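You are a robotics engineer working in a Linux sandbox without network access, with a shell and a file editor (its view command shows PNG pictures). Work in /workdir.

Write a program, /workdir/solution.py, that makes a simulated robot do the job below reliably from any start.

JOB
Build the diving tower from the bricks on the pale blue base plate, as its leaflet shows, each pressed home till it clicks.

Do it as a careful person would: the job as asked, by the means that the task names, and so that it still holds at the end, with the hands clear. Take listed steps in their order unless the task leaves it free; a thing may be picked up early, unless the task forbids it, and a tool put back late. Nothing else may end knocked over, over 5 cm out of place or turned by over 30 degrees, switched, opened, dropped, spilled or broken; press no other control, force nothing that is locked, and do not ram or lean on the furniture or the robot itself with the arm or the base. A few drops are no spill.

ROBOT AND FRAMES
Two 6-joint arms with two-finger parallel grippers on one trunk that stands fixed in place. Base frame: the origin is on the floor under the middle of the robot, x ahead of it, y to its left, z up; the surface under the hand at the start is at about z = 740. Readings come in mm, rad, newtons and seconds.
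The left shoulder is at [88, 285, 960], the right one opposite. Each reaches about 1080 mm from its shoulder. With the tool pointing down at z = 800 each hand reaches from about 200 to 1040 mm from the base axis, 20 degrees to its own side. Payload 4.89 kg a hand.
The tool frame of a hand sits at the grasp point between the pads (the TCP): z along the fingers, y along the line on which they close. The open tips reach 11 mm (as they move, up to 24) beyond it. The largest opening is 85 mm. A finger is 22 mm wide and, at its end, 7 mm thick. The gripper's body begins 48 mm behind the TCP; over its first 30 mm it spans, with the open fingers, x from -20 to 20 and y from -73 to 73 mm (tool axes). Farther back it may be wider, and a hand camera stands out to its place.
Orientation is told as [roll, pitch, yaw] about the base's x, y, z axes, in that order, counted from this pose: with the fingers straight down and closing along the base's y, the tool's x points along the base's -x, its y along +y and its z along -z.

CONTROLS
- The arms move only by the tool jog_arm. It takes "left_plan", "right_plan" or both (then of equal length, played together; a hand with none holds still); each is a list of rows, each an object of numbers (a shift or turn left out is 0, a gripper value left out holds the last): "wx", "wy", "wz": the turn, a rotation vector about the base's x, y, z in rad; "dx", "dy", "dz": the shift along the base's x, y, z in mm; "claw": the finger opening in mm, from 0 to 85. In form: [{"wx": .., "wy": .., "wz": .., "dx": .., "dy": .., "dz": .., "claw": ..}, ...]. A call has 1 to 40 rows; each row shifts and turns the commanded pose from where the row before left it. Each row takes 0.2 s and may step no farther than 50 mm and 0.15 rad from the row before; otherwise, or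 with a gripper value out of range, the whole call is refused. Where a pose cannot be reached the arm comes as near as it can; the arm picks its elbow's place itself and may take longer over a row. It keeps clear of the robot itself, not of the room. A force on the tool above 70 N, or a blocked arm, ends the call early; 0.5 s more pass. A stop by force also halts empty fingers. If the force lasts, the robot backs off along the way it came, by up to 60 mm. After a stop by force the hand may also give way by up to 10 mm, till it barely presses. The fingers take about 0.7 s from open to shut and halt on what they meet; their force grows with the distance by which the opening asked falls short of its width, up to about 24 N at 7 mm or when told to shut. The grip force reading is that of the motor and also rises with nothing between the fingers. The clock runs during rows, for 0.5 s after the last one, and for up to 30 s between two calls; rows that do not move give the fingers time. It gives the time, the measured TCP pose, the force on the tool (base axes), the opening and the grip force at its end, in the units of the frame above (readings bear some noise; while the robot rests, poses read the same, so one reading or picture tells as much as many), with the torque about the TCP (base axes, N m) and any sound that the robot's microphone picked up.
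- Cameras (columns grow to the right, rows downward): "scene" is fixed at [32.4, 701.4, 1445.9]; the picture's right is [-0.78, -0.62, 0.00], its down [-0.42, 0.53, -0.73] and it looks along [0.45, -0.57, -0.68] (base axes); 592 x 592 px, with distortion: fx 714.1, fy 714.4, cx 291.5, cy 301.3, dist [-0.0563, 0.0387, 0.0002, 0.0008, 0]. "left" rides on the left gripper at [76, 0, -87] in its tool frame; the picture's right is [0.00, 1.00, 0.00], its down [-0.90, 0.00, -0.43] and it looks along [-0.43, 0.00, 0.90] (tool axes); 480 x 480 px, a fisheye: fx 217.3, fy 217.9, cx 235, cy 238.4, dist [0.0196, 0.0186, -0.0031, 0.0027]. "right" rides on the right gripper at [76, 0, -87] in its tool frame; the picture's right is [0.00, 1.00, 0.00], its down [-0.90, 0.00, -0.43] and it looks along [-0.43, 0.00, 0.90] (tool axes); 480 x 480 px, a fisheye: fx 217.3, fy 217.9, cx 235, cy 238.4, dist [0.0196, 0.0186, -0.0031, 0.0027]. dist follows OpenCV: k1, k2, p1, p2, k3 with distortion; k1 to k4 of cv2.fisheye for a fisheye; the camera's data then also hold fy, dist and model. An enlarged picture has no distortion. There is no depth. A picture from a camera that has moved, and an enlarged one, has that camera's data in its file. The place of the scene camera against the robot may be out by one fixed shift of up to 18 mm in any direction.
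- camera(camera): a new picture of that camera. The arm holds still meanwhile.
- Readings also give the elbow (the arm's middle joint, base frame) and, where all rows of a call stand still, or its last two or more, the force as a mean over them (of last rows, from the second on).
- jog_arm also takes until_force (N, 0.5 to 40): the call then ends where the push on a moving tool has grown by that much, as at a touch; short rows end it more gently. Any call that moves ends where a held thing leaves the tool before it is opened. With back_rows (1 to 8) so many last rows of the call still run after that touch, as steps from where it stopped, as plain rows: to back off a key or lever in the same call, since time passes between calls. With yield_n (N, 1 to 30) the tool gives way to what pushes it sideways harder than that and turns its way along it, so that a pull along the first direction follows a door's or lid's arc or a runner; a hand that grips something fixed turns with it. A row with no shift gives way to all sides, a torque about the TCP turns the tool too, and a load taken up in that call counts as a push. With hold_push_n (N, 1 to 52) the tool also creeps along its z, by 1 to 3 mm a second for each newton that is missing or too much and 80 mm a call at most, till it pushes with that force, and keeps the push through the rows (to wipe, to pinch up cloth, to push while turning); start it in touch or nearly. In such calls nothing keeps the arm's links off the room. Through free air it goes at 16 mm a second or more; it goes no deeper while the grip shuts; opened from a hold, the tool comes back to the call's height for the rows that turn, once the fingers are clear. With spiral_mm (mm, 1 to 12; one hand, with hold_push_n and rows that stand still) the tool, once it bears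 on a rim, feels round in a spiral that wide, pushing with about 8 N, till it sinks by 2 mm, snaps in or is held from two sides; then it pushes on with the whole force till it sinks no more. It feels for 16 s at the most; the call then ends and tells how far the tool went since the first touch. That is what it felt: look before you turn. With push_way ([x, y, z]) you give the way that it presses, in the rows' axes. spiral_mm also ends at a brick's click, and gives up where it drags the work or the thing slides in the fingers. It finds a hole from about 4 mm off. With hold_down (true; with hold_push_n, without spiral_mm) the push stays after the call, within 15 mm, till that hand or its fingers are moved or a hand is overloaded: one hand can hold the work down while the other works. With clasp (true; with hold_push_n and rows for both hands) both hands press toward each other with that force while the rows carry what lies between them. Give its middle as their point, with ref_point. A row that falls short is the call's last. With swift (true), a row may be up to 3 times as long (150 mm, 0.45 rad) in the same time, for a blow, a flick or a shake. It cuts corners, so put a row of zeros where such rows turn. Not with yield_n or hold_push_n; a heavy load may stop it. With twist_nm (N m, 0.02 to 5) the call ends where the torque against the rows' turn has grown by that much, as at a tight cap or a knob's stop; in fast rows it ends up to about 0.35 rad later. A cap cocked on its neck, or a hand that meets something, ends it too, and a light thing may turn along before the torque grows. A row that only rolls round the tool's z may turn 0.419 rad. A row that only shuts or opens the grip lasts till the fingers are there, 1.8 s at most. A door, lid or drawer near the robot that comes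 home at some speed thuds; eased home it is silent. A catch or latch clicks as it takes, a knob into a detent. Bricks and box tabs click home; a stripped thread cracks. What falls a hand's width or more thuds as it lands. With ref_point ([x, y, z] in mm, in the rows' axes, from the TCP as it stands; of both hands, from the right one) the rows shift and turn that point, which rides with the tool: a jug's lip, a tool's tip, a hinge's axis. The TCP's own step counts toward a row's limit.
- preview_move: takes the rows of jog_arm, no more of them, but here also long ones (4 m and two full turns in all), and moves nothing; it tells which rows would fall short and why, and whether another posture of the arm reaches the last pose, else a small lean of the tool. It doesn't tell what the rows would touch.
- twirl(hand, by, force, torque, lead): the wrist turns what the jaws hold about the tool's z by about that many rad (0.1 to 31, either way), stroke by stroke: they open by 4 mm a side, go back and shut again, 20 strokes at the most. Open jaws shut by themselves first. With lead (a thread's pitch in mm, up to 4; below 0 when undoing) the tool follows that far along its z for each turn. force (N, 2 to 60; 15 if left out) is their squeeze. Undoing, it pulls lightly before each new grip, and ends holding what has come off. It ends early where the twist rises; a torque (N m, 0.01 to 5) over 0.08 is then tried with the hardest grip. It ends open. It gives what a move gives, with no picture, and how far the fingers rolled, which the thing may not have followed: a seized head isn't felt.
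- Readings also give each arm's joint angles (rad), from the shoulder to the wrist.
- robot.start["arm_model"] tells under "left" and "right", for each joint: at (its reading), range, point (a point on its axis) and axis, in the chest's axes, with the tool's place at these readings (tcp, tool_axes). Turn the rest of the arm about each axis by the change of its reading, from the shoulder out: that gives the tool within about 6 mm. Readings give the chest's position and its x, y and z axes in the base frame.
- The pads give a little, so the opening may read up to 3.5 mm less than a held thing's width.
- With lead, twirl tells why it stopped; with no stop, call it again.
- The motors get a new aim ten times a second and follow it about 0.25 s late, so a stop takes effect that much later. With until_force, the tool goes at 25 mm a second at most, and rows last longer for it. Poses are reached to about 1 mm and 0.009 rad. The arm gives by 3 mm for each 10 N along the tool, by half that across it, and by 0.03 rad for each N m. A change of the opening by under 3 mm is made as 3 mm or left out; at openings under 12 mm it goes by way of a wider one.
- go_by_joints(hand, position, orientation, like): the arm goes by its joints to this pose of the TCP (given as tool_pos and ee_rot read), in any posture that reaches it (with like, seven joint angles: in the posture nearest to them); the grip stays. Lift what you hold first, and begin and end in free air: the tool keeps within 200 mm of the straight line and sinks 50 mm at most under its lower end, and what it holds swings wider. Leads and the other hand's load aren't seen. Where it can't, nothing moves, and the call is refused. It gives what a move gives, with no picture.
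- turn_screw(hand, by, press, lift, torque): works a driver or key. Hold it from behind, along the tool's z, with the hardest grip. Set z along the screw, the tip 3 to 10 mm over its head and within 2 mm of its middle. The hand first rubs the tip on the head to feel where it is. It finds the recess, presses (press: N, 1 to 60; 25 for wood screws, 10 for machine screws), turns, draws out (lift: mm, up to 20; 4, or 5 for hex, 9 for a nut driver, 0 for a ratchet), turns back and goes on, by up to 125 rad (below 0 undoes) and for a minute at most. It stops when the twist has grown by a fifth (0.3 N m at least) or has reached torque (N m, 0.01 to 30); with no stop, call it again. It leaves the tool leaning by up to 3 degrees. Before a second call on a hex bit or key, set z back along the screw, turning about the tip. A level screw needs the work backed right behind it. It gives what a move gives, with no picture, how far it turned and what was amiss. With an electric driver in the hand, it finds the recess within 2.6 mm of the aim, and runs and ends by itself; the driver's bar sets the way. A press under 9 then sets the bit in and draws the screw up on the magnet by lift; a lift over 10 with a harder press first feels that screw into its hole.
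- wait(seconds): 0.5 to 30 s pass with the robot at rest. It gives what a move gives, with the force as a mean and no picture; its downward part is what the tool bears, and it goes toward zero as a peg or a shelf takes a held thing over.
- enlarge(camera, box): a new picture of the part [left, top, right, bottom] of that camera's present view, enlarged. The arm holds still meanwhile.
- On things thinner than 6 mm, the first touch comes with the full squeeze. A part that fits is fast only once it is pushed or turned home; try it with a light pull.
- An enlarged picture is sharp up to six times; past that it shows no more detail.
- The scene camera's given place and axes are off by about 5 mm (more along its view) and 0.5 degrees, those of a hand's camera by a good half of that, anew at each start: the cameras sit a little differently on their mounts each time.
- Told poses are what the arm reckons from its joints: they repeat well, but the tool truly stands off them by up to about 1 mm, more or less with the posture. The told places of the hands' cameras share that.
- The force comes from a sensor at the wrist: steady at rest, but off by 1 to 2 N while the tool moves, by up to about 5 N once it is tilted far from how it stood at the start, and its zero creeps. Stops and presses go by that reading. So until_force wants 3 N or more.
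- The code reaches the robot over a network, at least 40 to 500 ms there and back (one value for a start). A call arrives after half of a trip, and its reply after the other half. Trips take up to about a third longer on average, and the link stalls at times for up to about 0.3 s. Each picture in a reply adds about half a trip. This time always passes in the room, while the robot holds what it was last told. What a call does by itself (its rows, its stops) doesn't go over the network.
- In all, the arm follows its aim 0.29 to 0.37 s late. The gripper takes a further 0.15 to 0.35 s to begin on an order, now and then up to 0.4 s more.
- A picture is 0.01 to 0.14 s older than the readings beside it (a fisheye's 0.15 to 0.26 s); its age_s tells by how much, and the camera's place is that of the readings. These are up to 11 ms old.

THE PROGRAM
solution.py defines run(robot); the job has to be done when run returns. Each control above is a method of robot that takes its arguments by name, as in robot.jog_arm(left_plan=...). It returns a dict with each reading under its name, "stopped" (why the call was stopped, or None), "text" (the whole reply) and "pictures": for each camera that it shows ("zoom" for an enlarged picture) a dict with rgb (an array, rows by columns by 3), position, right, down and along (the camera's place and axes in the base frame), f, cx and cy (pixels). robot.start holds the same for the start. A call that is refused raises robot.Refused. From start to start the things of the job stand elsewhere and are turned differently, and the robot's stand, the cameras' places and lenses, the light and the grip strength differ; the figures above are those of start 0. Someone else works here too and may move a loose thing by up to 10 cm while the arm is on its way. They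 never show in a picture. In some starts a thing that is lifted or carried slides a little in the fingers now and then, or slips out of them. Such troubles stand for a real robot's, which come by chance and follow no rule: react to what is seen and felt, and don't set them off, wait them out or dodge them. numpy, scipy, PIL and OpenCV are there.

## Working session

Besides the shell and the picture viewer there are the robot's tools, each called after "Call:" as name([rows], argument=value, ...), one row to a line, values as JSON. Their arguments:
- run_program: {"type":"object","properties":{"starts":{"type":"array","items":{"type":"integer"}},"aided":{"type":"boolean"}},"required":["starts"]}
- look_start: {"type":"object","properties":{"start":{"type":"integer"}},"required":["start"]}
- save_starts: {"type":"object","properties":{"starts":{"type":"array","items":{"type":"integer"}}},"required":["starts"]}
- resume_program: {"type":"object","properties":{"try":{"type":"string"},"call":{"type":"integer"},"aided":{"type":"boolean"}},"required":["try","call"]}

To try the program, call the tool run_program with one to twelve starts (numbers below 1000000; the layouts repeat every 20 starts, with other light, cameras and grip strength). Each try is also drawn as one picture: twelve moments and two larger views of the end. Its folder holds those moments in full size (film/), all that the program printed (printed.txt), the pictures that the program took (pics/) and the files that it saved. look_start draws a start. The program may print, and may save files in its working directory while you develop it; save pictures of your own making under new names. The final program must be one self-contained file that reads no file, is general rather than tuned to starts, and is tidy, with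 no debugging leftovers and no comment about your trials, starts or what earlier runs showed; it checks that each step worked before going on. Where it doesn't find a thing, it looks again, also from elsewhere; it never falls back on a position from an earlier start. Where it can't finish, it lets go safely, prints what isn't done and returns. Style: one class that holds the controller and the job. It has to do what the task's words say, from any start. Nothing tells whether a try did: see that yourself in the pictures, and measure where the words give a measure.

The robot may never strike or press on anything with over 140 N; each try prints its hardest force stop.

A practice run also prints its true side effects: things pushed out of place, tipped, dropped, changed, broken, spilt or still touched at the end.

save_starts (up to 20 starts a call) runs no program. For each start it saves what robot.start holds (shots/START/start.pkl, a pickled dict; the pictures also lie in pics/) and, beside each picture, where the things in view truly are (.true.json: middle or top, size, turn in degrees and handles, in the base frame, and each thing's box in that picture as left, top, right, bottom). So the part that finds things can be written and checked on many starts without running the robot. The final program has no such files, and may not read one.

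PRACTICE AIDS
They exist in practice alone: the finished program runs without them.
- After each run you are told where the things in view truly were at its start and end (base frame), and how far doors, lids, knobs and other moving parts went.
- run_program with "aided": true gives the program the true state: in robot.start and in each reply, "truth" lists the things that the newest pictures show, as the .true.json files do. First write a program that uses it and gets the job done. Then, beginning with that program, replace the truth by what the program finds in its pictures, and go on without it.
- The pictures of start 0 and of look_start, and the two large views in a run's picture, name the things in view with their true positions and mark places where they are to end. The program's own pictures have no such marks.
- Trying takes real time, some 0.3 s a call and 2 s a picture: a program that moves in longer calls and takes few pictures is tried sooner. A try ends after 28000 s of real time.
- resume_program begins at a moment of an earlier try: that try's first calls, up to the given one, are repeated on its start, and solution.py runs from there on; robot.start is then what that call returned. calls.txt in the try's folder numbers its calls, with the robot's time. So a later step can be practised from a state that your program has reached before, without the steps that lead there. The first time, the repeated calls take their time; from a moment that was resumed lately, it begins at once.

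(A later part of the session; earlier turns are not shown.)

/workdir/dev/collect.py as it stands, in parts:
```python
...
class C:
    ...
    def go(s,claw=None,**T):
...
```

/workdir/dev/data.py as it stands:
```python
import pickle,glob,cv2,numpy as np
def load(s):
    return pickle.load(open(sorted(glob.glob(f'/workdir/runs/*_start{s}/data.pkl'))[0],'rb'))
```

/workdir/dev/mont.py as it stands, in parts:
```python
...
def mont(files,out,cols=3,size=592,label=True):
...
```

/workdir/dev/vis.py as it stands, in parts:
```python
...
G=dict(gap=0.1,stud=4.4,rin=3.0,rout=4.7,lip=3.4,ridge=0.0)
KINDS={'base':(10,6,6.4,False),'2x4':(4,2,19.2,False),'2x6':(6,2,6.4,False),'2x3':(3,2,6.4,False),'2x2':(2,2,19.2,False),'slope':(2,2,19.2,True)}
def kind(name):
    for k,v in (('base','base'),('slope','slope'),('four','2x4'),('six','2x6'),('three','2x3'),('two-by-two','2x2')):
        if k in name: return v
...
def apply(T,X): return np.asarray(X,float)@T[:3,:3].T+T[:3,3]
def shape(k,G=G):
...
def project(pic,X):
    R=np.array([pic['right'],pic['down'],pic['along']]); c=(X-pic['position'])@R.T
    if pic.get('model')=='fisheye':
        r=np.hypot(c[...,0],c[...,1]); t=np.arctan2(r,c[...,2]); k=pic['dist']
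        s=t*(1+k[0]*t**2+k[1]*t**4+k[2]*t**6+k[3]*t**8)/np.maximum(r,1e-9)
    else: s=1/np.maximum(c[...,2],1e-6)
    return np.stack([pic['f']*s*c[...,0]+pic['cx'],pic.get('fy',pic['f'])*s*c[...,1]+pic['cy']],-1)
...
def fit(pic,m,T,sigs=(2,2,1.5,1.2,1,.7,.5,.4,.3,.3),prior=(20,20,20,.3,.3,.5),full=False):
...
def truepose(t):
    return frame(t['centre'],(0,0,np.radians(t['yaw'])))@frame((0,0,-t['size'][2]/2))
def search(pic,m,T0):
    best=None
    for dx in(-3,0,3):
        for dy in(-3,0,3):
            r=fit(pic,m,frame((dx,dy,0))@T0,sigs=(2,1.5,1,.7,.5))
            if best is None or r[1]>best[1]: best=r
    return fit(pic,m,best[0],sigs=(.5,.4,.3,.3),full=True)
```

View /workdir/dev/m.png

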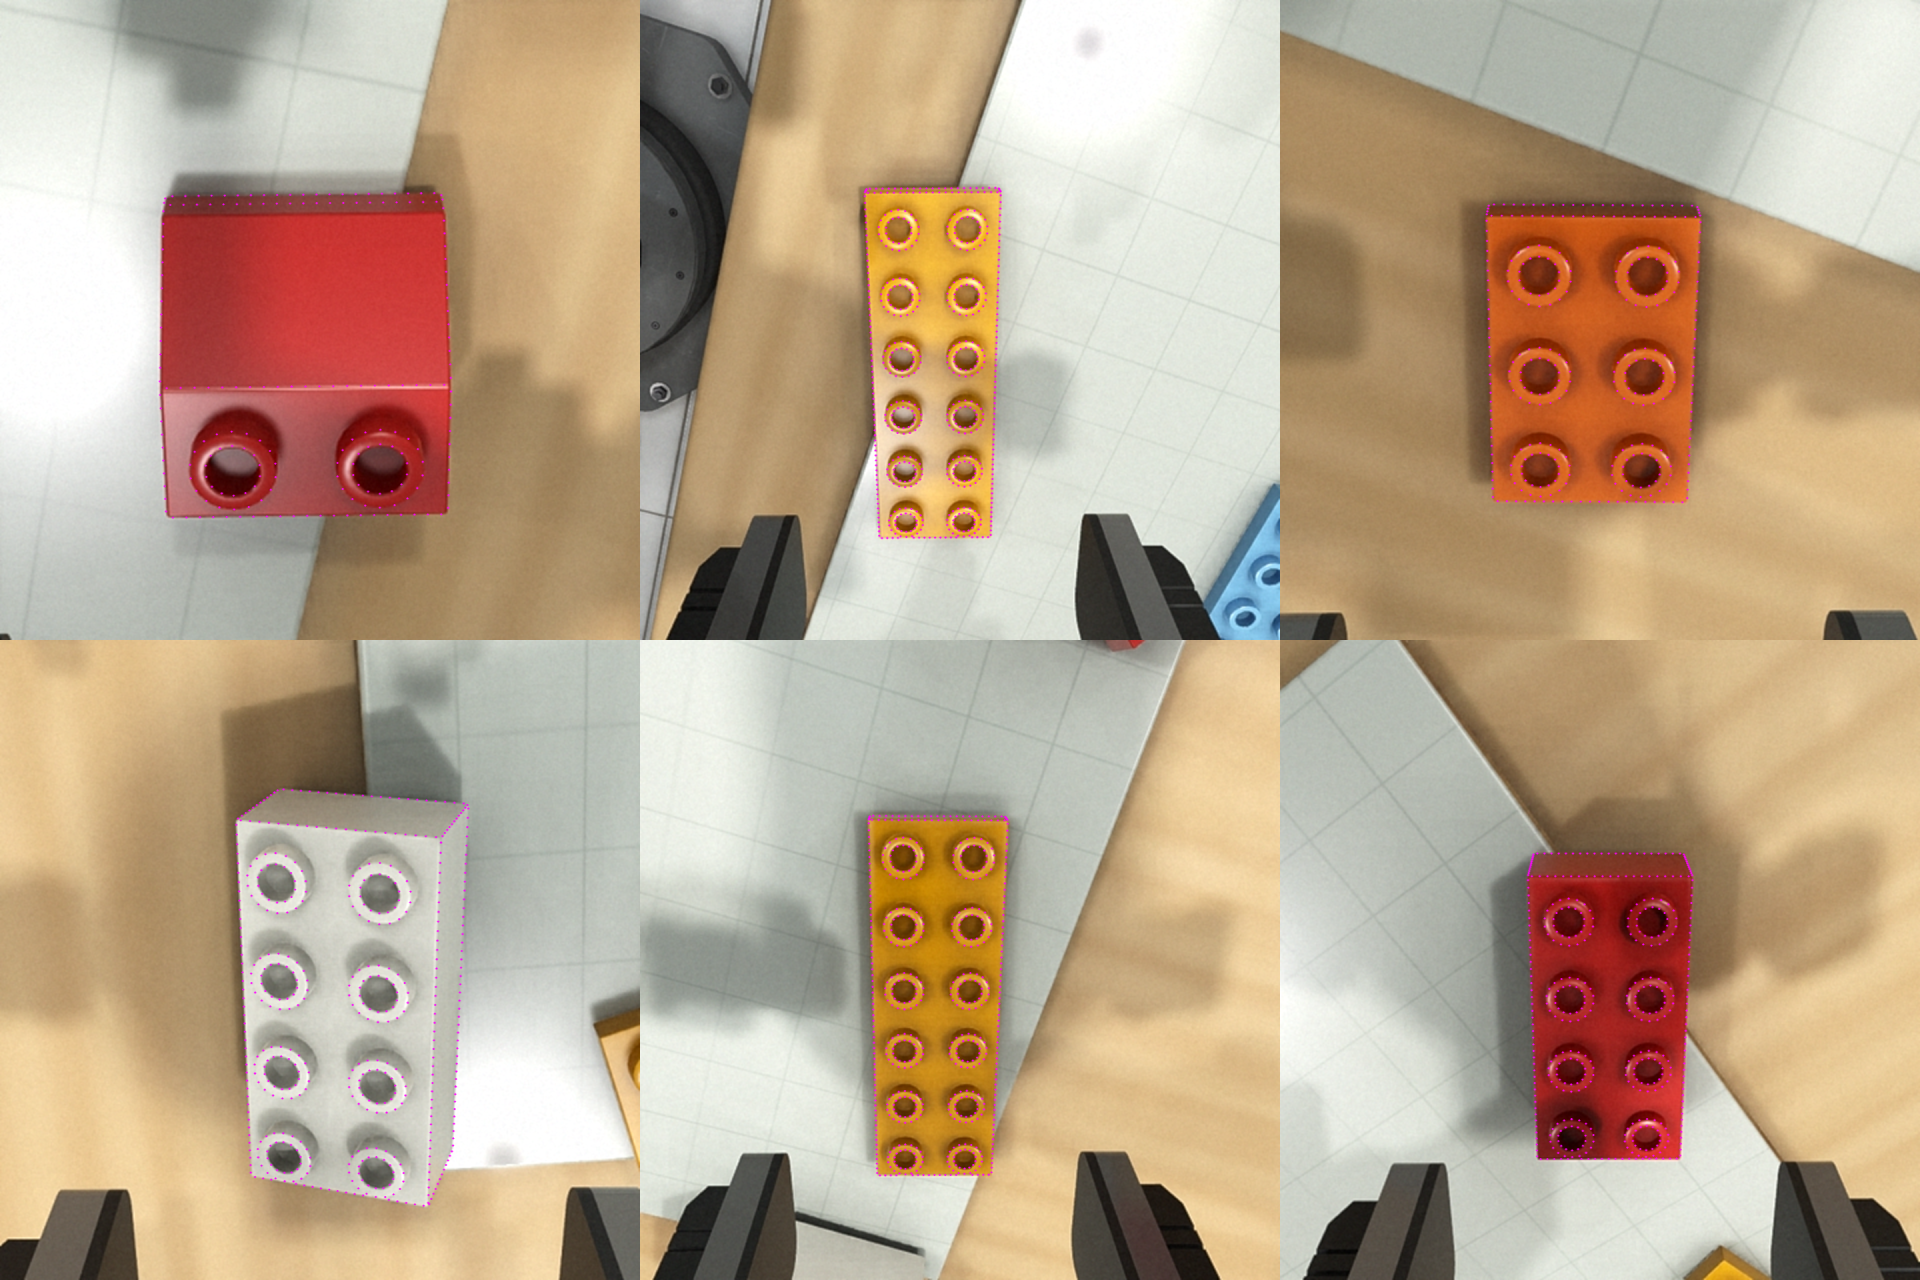

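```bash
cd /workdir/dev; cat > geo.py <<'E'
from data import *; from vis import *
import vis
G['lip']=6.4
M={k:shape(k) for k in KINDS}; S=[]
for s in range(20,30):
    for d in load(s):
        if d['tag']=='near':
            t=d['thing']; k=kind(t['name'])
            T,sc,I=search(d['pic'],M[k],truepose(t)); S.append((d['pic'],k,T,t,sc))
print(len(S),np.sort([x[4] for x in S])[:8])
def ev(g,only=None):
    M={k:shape(k,g) for k in KINDS if k!='base'}; out=[]; tl=[]
    for pic,k,T,t,_ in S:
        if only and k!=only: continue
        T2,sc,I=fit(pic,M[k],T,sigs=(.5,.4,.3),full=True)
        out.append((I['w']*np.exp(-.5*(I['r']/.15)**2)).mean())
        if t['tilt']==0: tl.append([np.degrees(T2[:3,2]@pic['right']),np.degrees(T2[:3,2]@np.cross(pic['right'],[0,0,1]))])
    return np.mean(out),np.mean(tl,0).round(2),np.std(tl,0).round(2)
for key,vals,only in(('lip',(4.8,5.6,6.0,6.4,6.8,7.2),'slope'),('ridge',(-.2,0,.2),'slope'),('gap',(0,.1,.15,.2,.3),None),('stud',(3.6,3.8,4.0,4.2,4.4,4.6),None),('rin',(2.8,2.9,3,3.1,3.2),None),('rout',(4.5,4.6,4.7,4.8),None),('stud',(3.6,3.8,4.0,4.2,4.4),None),('gap',(0,.1,.15,.2,.3),None),('lip',(6.0,6.2,6.4,6.6,6.8),'slope')):
    r=[ev({**G,key:v},only) for v in vals]
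    G[key]=vals[int(np.argmax([x[0] for x in r]))]
    print(key,G[key],[(v,round(x[0],3),x[1].tolist(),x[2].tolist()) for v,x in zip(vals,r)])
E
python3 geo.py | sed 's/np.float64//g'
```

```text
94 [0.3970373  0.51261754 0.60143797 0.65696542 0.65969811 0.6784853
 0.68494462 0.69594103]
lip 6.8 [(4.8, (0.659), [0.13, -0.73], [0.27, 1.08]), (5.6, (0.672), [0.16, -1.09], [0.23, 0.8]), (6.0, (0.693), [0.15, -0.88], [0.19, 0.61]), (6.4, (0.719), [0.15, -0.61], [0.18, 0.46]), (6.8, (0.735), [0.15, -0.38], [0.23, 0.44]), (7.2, (0.731), [0.15, -0.11], [0.26, 0.52])]
ridge 0.2 [(-0.2, (0.729), [0.1, -0.28], [0.23, 0.33]), (0, (0.735), [0.15, -0.38], [0.23, 0.44]), (0.2, (0.736), [0.17, -0.19], [0.18, 0.6])]
gap 0.2 [(0, (0.654), [0.13, -0.52], [0.54, 0.51]), (0.1, (0.683), [0.12, -0.39], [0.53, 0.39]), (0.15, (0.689), [0.1, -0.33], [0.51, 0.37]), (0.2, (0.69), [0.09, -0.27], [0.5, 0.35]), (0.3, (0.678), [0.07, -0.15], [0.48, 0.39])]
stud 4.2 [(3.6, (0.651), [0.11, 0.23], [0.56, 0.57]), (3.8, (0.671), [0.11, 0.12], [0.54, 0.46]), (4.0, (0.686), [0.11, 0.01], [0.53, 0.4]), (4.2, (0.692), [0.1, -0.13], [0.52, 0.37]), (4.4, (0.69), [0.09, -0.27], [0.5, 0.35]), (4.6, (0.678), [0.08, -0.42], [0.48, 0.36])]
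rin 2.9 [(2.8, (0.693), [0.1, -0.08], [0.41, 0.39]), (2.9, (0.719), [0.08, -0.11], [0.42, 0.37]), (3, (0.692), [0.1, -0.13], [0.52, 0.37]), (3.1, (0.638), [0.11, -0.11], [0.64, 0.4]), (3.2, (0.59), [0.11, -0.08], [0.74, 0.41])]
rout 4.6 [(4.5, (0.695), [0.11, -0.14], [0.42, 0.35]), (4.6, (0.727), [0.11, -0.13], [0.4, 0.34]), (4.7, (0.719), [0.08, -0.11], [0.42, 0.37]), (4.8, (0.676), [0.06, -0.1], [0.45, 0.39])]
stud 4.2 [(3.6, (0.68), [0.12, 0.17], [0.44, 0.51]), (3.8, (0.702), [0.12, 0.09], [0.42, 0.42]), (4.0, (0.719), [0.11, -0.0], [0.41, 0.37]), (4.2, (0.727), [0.11, -0.13], [0.4, 0.34]), (4.4, (0.725), [0.09, -0.27], [0.4, 0.33])]
gap 0.3 [(0, (0.66), [0.14, -0.4], [0.5, 0.53]), (0.1, (0.702), [0.13, -0.27], [0.43, 0.42]), (0.15, (0.717), [0.12, -0.2], [0.42, 0.37]), (0.2, (0.727), [0.11, -0.13], [0.4, 0.34]), (0.3, (0.732), [0.08, -0.01], [0.37, 0.34])]
lip 6.8 [(6.0, (0.723), [0.15, -0.77], [0.18, 0.7]), (6.2, (0.739), [0.15, -0.63], [0.18, 0.62]), (6.4, (0.753), [0.15, -0.47], [0.17, 0.57]), (6.6, (0.764), [0.15, -0.33], [0.17, 0.52]), (6.8, (0.772), [0.16, -0.21], [0.17, 0.48])]
```

```bash
cd /workdir/dev; sed -i 's/^G=dict.*/G=dict(gap=0.25,stud=4.2,rin=2.9,rout=4.63,lip=7.0,ridge=0.1)/' vis.py; cat > ring.py <<'E'
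from data import *; from vis import *; from mont import mont
import time
RES=0.6
def topview(pic,c,half,z):
    xs=c[0]+np.arange(-half[0],half[0],RES); ys=c[1]+np.arange(-half[1],half[1],RES)
    X=np.stack(np.broadcast_arrays(xs[:,None],ys[None,:],z),-1)
    u=project(pic,X).astype(np.float32)
    return cv2.remap(pic['rgb'],u,None,cv2.INTER_LINEAR,borderMode=cv2.BORDER_REPLICATE),X
def rings(im,eps=0.012,r0=2.3,r1=5.0):
    l=np.log(cv2.GaussianBlur(im.astype(np.float32),(0,0),0.7)+25)
    gx=cv2.Sobel(l,-1,1,0,scale=1/8); gy=cv2.Sobel(l,-1,0,1,scale=1/8)
    xx,yy,xy=[cv2.GaussianBlur(a.sum(-1),(0,0),0.7) for a in(gx*gx,gy*gy,gx*gy)]
    n=xx+yy+eps**2
    y,x=np.mgrid[-10:11,-10:11]*RES; r=np.hypot(x,y); a=2*np.arctan2(y,x); k=((r>r0)&(r<r1))/np.maximum(r,1); k/=k.sum()
    return cv2.filter2D((xx-yy)/n,-1,k*np.cos(a))+cv2.filter2D(2*xy/n,-1,k*np.sin(a))
if __name__=='__main__':
  ims=[]
  for eps in(0.012,0.025):
    pos=[];neg=[]
    for s in range(20,30):
        D=load(s); T=[t for t in D[0]['truth']]
        for d in D:
            if d['tag']!='tile': continue
            p=d['pic']; ray=p['along']+p['right']*(240-p['cx'])/p['f']+p['down']*(240-p['cy'])/p['f']; c=p['position']+ray*(762-p['position'][2])/ray[2]
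            im,X=topview(p,c,(170,190),762); R=rings(im,eps)
            pk=np.argwhere((R==cv2.dilate(R,np.ones((13,13))))&(R>0.25)); U=project(p,X[pk[:,0],pk[:,1]]); V=R[pk[:,0],pk[:,1]]
            used=np.zeros(len(pk),bool)
            for t in d['truth']:
                k=kind(t['name'])
                if not k: continue
                S=project(p,apply(truepose(t),shape(k)['S']))
                for u in S:
                    dd=np.linalg.norm(U-u,axis=1) if len(U) else np.array([99]); 
                    if len(U): used|=dd<13
                    if u.min()>15 and u.max()<465 and p['rgb'][int(u[1]),int(u[0])].max()>45: pos.append((V[dd<10].max() if (dd<10).any() else 0,t['name'][:18],s))
            neg+=list(V[~used])
            if s in(26,23) and eps==0.012 and len(ims)<12 and len(pk)>25: ims+=[im[...,::-1].copy(),cv2.cvtColor(np.clip(R*300,0,255).astype(np.uint8),8)]
    for n in sorted(set(p[1] for p in pos)): print(n,np.percentile([p[0] for p in pos if p[1]==n],[1,5,10,50,90]).round(2))
    print('neg',[(t,(np.array(neg)>t).sum()) for t in(.3,.35,.4,.45,.5,.6)])
  mont(ims,'m.png',4,480)
E
python3 ring.py
```

```text
green two-by-two b [0.   0.   0.   0.69 0.8 ]
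green two-by-two s [0.   0.   0.05 0.75 0.83]
light blue base pl [0.   0.   0.   0.8  0.89]
orange two-by-thre [0.   0.28 0.62 0.82 0.88]
red two-by-four br [0.   0.   0.   0.72 0.84]
red two-by-two slo [0.09 0.4  0.55 0.78 0.83]
white two-by-four  [0.   0.26 0.36 0.87 0.91]
yellow two-by-six  [0.   0.   0.37 0.79 0.89]
neg [(0.3, np.int64(3026)), (0.35, np.int64(1347)), (0.4, np.int64(737)), (0.45, np.int64(451)), (0.5, np.int64(328)), (0.6, np.int64(226))]
green two-by-two b [0.   0.   0.   0.68 0.79]
green two-by-two s [0.   0.   0.05 0.72 0.82]
light blue base pl [0.   0.   0.   0.77 0.87]
orange two-by-thre [0.   0.   0.61 0.81 0.87]
red two-by-four br [0.   0.   0.   0.7  0.83]
red two-by-two slo [0.08 0.39 0.54 0.77 0.82]
white two-by-four  [0.   0.   0.33 0.84 0.88]
yellow two-by-six  [0.   0.   0.31 0.77 0.88]
neg [(0.3, np.int64(1545)), (0.35, np.int64(704)), (0.4, np.int64(439)), (0.45, np.int64(309)), (0.5, np.int64(244)), (0.6, np.int64(199))]
```

View /workdir/dev/m.png

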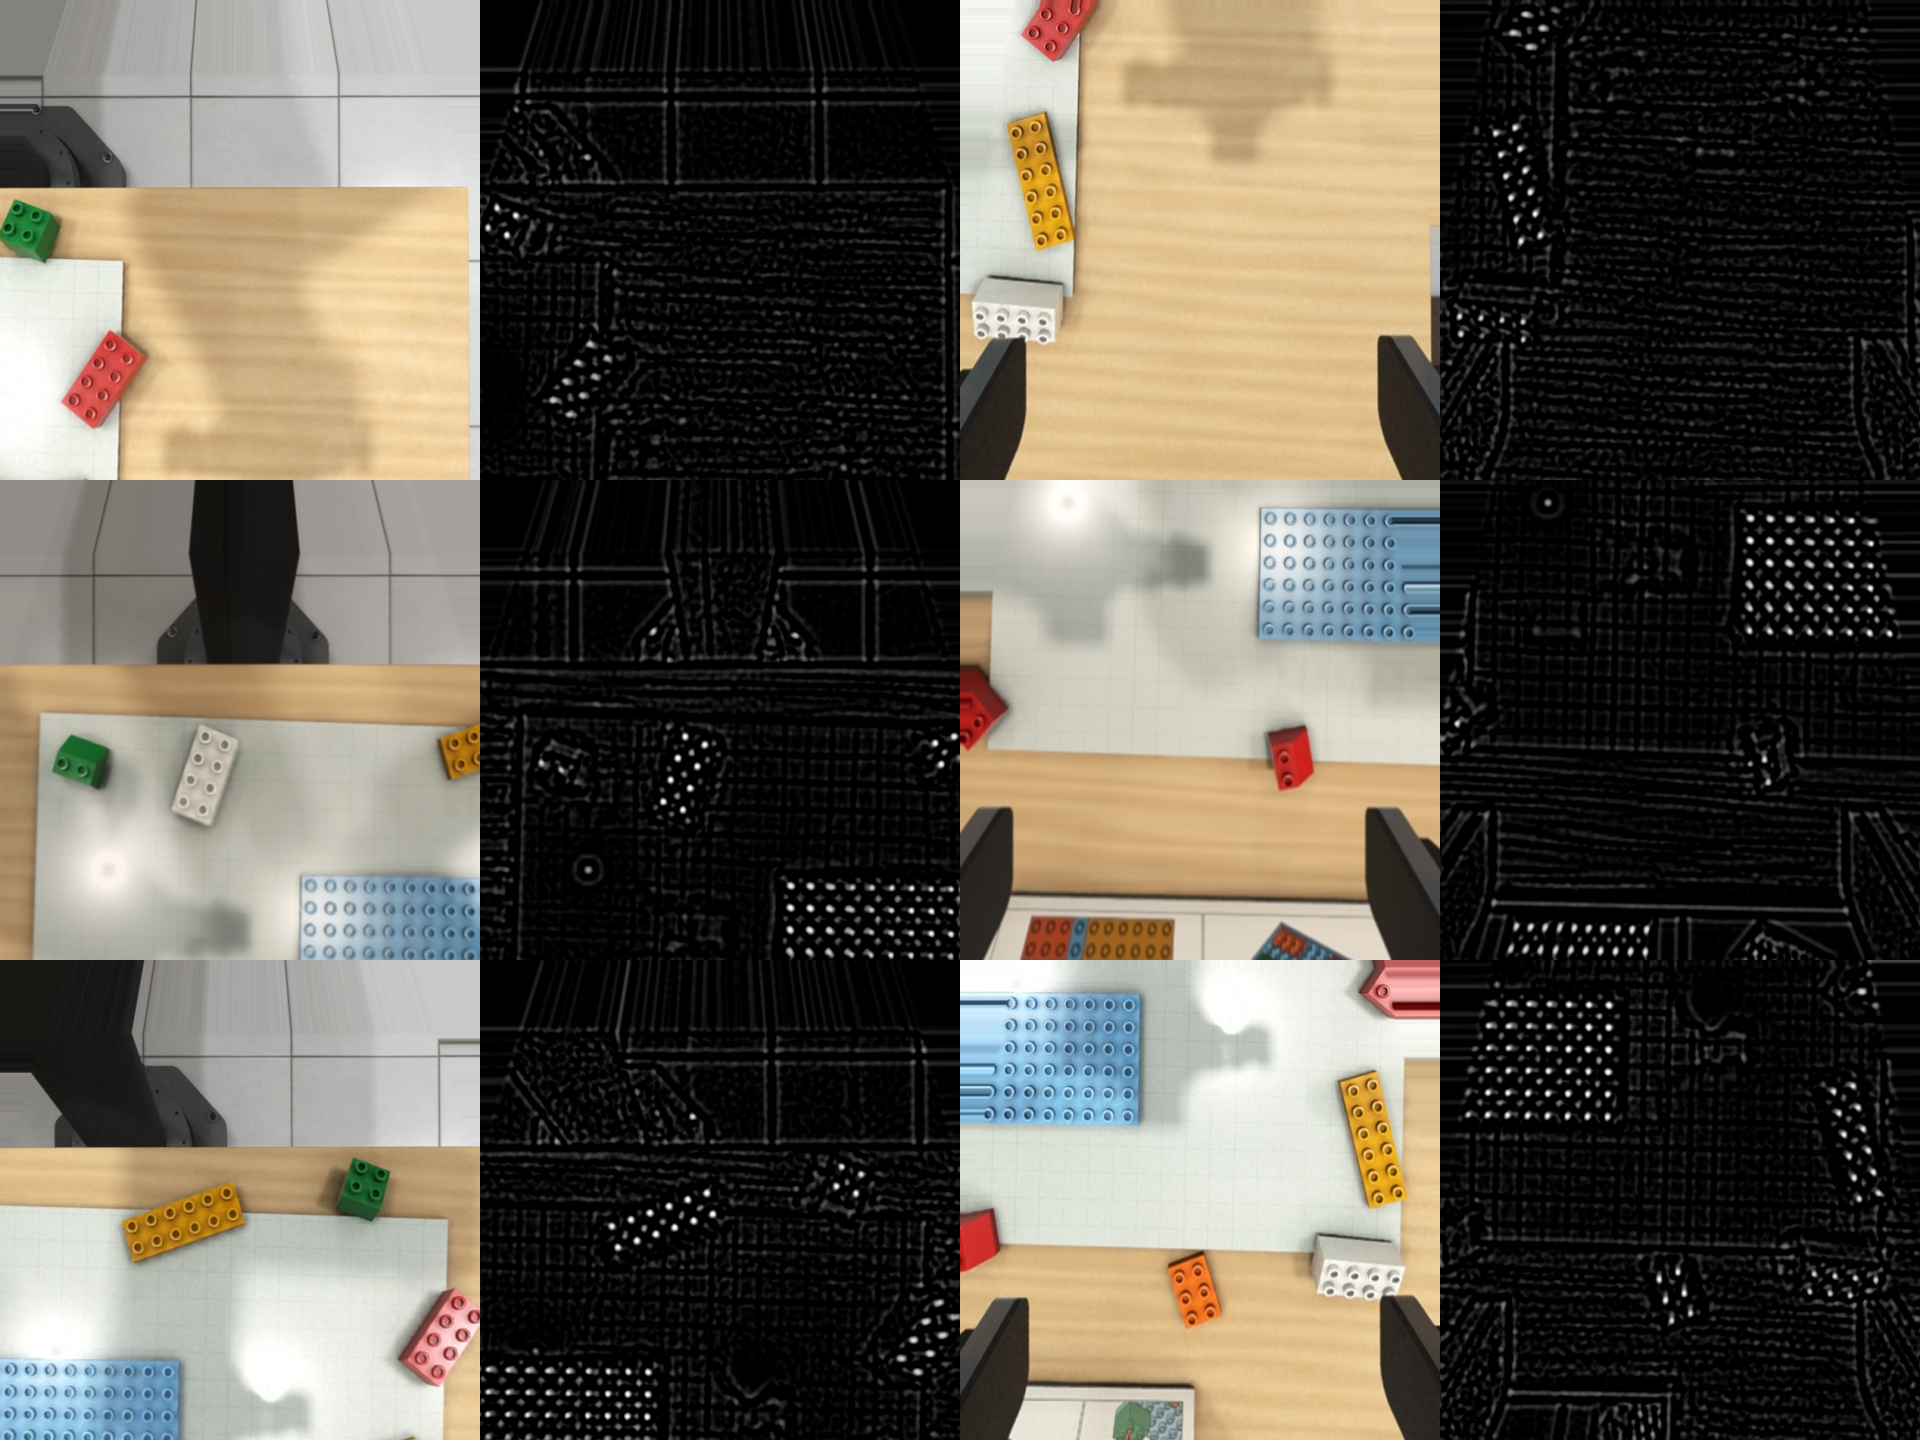

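```bash
cd /workdir; python3 - <<'E'
s=open('dev/collect.py').read().split('def run(robot)')[0]
s+='''
def run(robot):
    s=C(robot); A=np.array; sc=robot.start['pictures']['scene']
    p=A([520.,-330,1000]); v=p-sc['position']; y0=np.arctan2(v[1],v[0]); out=[]
    for w,y in((0,y0),(32,y0),(42,y0),(76,y0),(32,y0-np.pi/2)):
        s.go(claw=w,right=(p,y)); r=robot.jog_arm(right_plan=[dict(claw=w)]); 
        R=A([sc['right'],sc['down'],sc['along']]); c=R@(p+[0,0,60]-sc['position']); u=sc['f']*c[:2]/c[2]+[sc['cx'],sc['cy']]; e=sc['f']/c[2]*115
        z=robot.enlarge(camera='scene',box=[int(u[0]-e),int(u[1]-e),int(u[0]+e),int(u[1]+e)])['pictures']['zoom']
        out.append((w,r['right_tool_pos'],r['right_ee_rot'],z))
    pickle.dump(out,open('grip.pkl','wb'))
'''
open('solution.py','w').write(s)
E
```

```text
(no output)
```

Call:
run_program(starts=[2], aided=true)

```text
start 2: the program ran to its end; ended at 16 s after 15 calls; force stops 0; side effects: none; picture: runs/008_start2/film.png
truly, at the start (base frame, mm): light blue base plate middle [488.0, 156.0, 751.0], turned 177.0 degrees; white two-by-four brick middle [334.0, 124.0, 756.0], turned -42.0 degrees; red two-by-four brick middle [550.0, 380.0, 758.0], turned -106.0 degrees; white two-by-four brick middle [652.0, 128.0, 758.0], turned -49.0 degrees; yellow two-by-six building plate middle [555.0, 272.0, 751.0], turned 28.0 degrees; red two-by-two sloped brick middle [606.0, 364.0, 758.0], turned 17.0 degrees; red two-by-four brick middle [572.0, -237.0, 752.0], turned 7.0 degrees; yellow two-by-six building plate middle [394.0, -66.0, 751.0], turned -92.0 degrees; orange two-by-three building plate middle [598.0, -78.0, 751.0], turned 24.0 degrees; green two-by-two brick middle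 [431.0, 328.0, 758.0], turned -82.0 degrees; green two-by-two sloped brick middle [334.0, -103.0, 758.0], turned 31.0 degrees; brick work board middle [503.0, 133.0, 743.0], turned -94.0 degrees; diving tower leaflet middle [828.0, 60.0, 873.0], turned -82.0 degrees; tower staircase middle [625.0, -400.0, 775.0], turned -90.0 degrees
truly, at the end (base frame, mm): light blue base plate middle [488.0, 156.0, 751.0], turned 177.0 degrees; white two-by-four brick middle [334.0, 124.0, 756.0], turned -42.0 degrees; red two-by-four brick middle [550.0, 380.0, 758.0], turned -106.0 degrees; white two-by-four brick middle [652.0, 128.0, 758.0], turned -49.0 degrees; yellow two-by-six building plate middle [555.0, 272.0, 751.0], turned 28.0 degrees; red two-by-two sloped brick middle [606.0, 364.0, 758.0], turned 17.0 degrees; red two-by-four brick middle [572.0, -237.0, 752.0], turned 7.0 degrees; yellow two-by-six building plate middle [394.0, -66.0, 751.0], turned -92.0 degrees; orange two-by-three building plate middle [598.0, -78.0, 751.0], turned 24.0 degrees; green two-by-two brick middle [431.0, 328.0, 758.0], turned -82.0 degrees; green two-by-two sloped brick middle [334.0, -103.0, 758.0], turned 31.0 degrees; tower staircase middle [625.0, -400.0, 775.0], turned -90.0 degrees; slide tower middle [625.0, -480.0, 781.0], turned -90.0 degrees; striped lifebuoy middle [575.0, -545.0, 746.0], turned -90.0 degrees; beaded lane line middle [725.0, -475.0, 763.0], turned -90.0 degrees; wire ladder middle [633.0, -555.0, 764.0], turned -90.0 degrees
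```

```bash
cd /workdir/dev; python3 - <<'E'
from vis import *; from mont import mont
import pickle,glob
O=pickle.load(open(sorted(glob.glob('/workdir/runs/*/grip.pkl'))[-1],'rb')); ims=[]
y0=O[0][2][2]
for w,p,rot,z in O:
    h=np.array([-np.sin(y0),np.cos(y0),0]); U,V=np.meshgrid(np.arange(-105,105,1/3),np.arange(170,-40,-1/3))
    u=project(z,np.array(p)+U[...,None]*h+V[...,None]*[0,0,1]).astype(np.float32)
    im=cv2.remap(z['rgb'],u,None,cv2.INTER_CUBIC)[...,::-1]; im=((im/255.)**.55*255).astype(np.uint8).copy()
    for a in range(-100,101,20): cv2.line(im,((a+105)*3,0),((a+105)*3,629),(255,0,255) if a==0 else (0,200,0),1); cv2.putText(im,str(a),((a+105)*3-10,625),0,.4,(0,0,255))
    for a in range(-20,170,20): cv2.line(im,(0,(170-a)*3),(629,(170-a)*3),(255,0,255) if a==0 else (0,200,0),1); cv2.putText(im,str(a),(0,(170-a)*3),0,.4,(0,0,255))
    ims.append(im)
mont(ims,'m.png',3,630)
E
```

```text
(no output)
```

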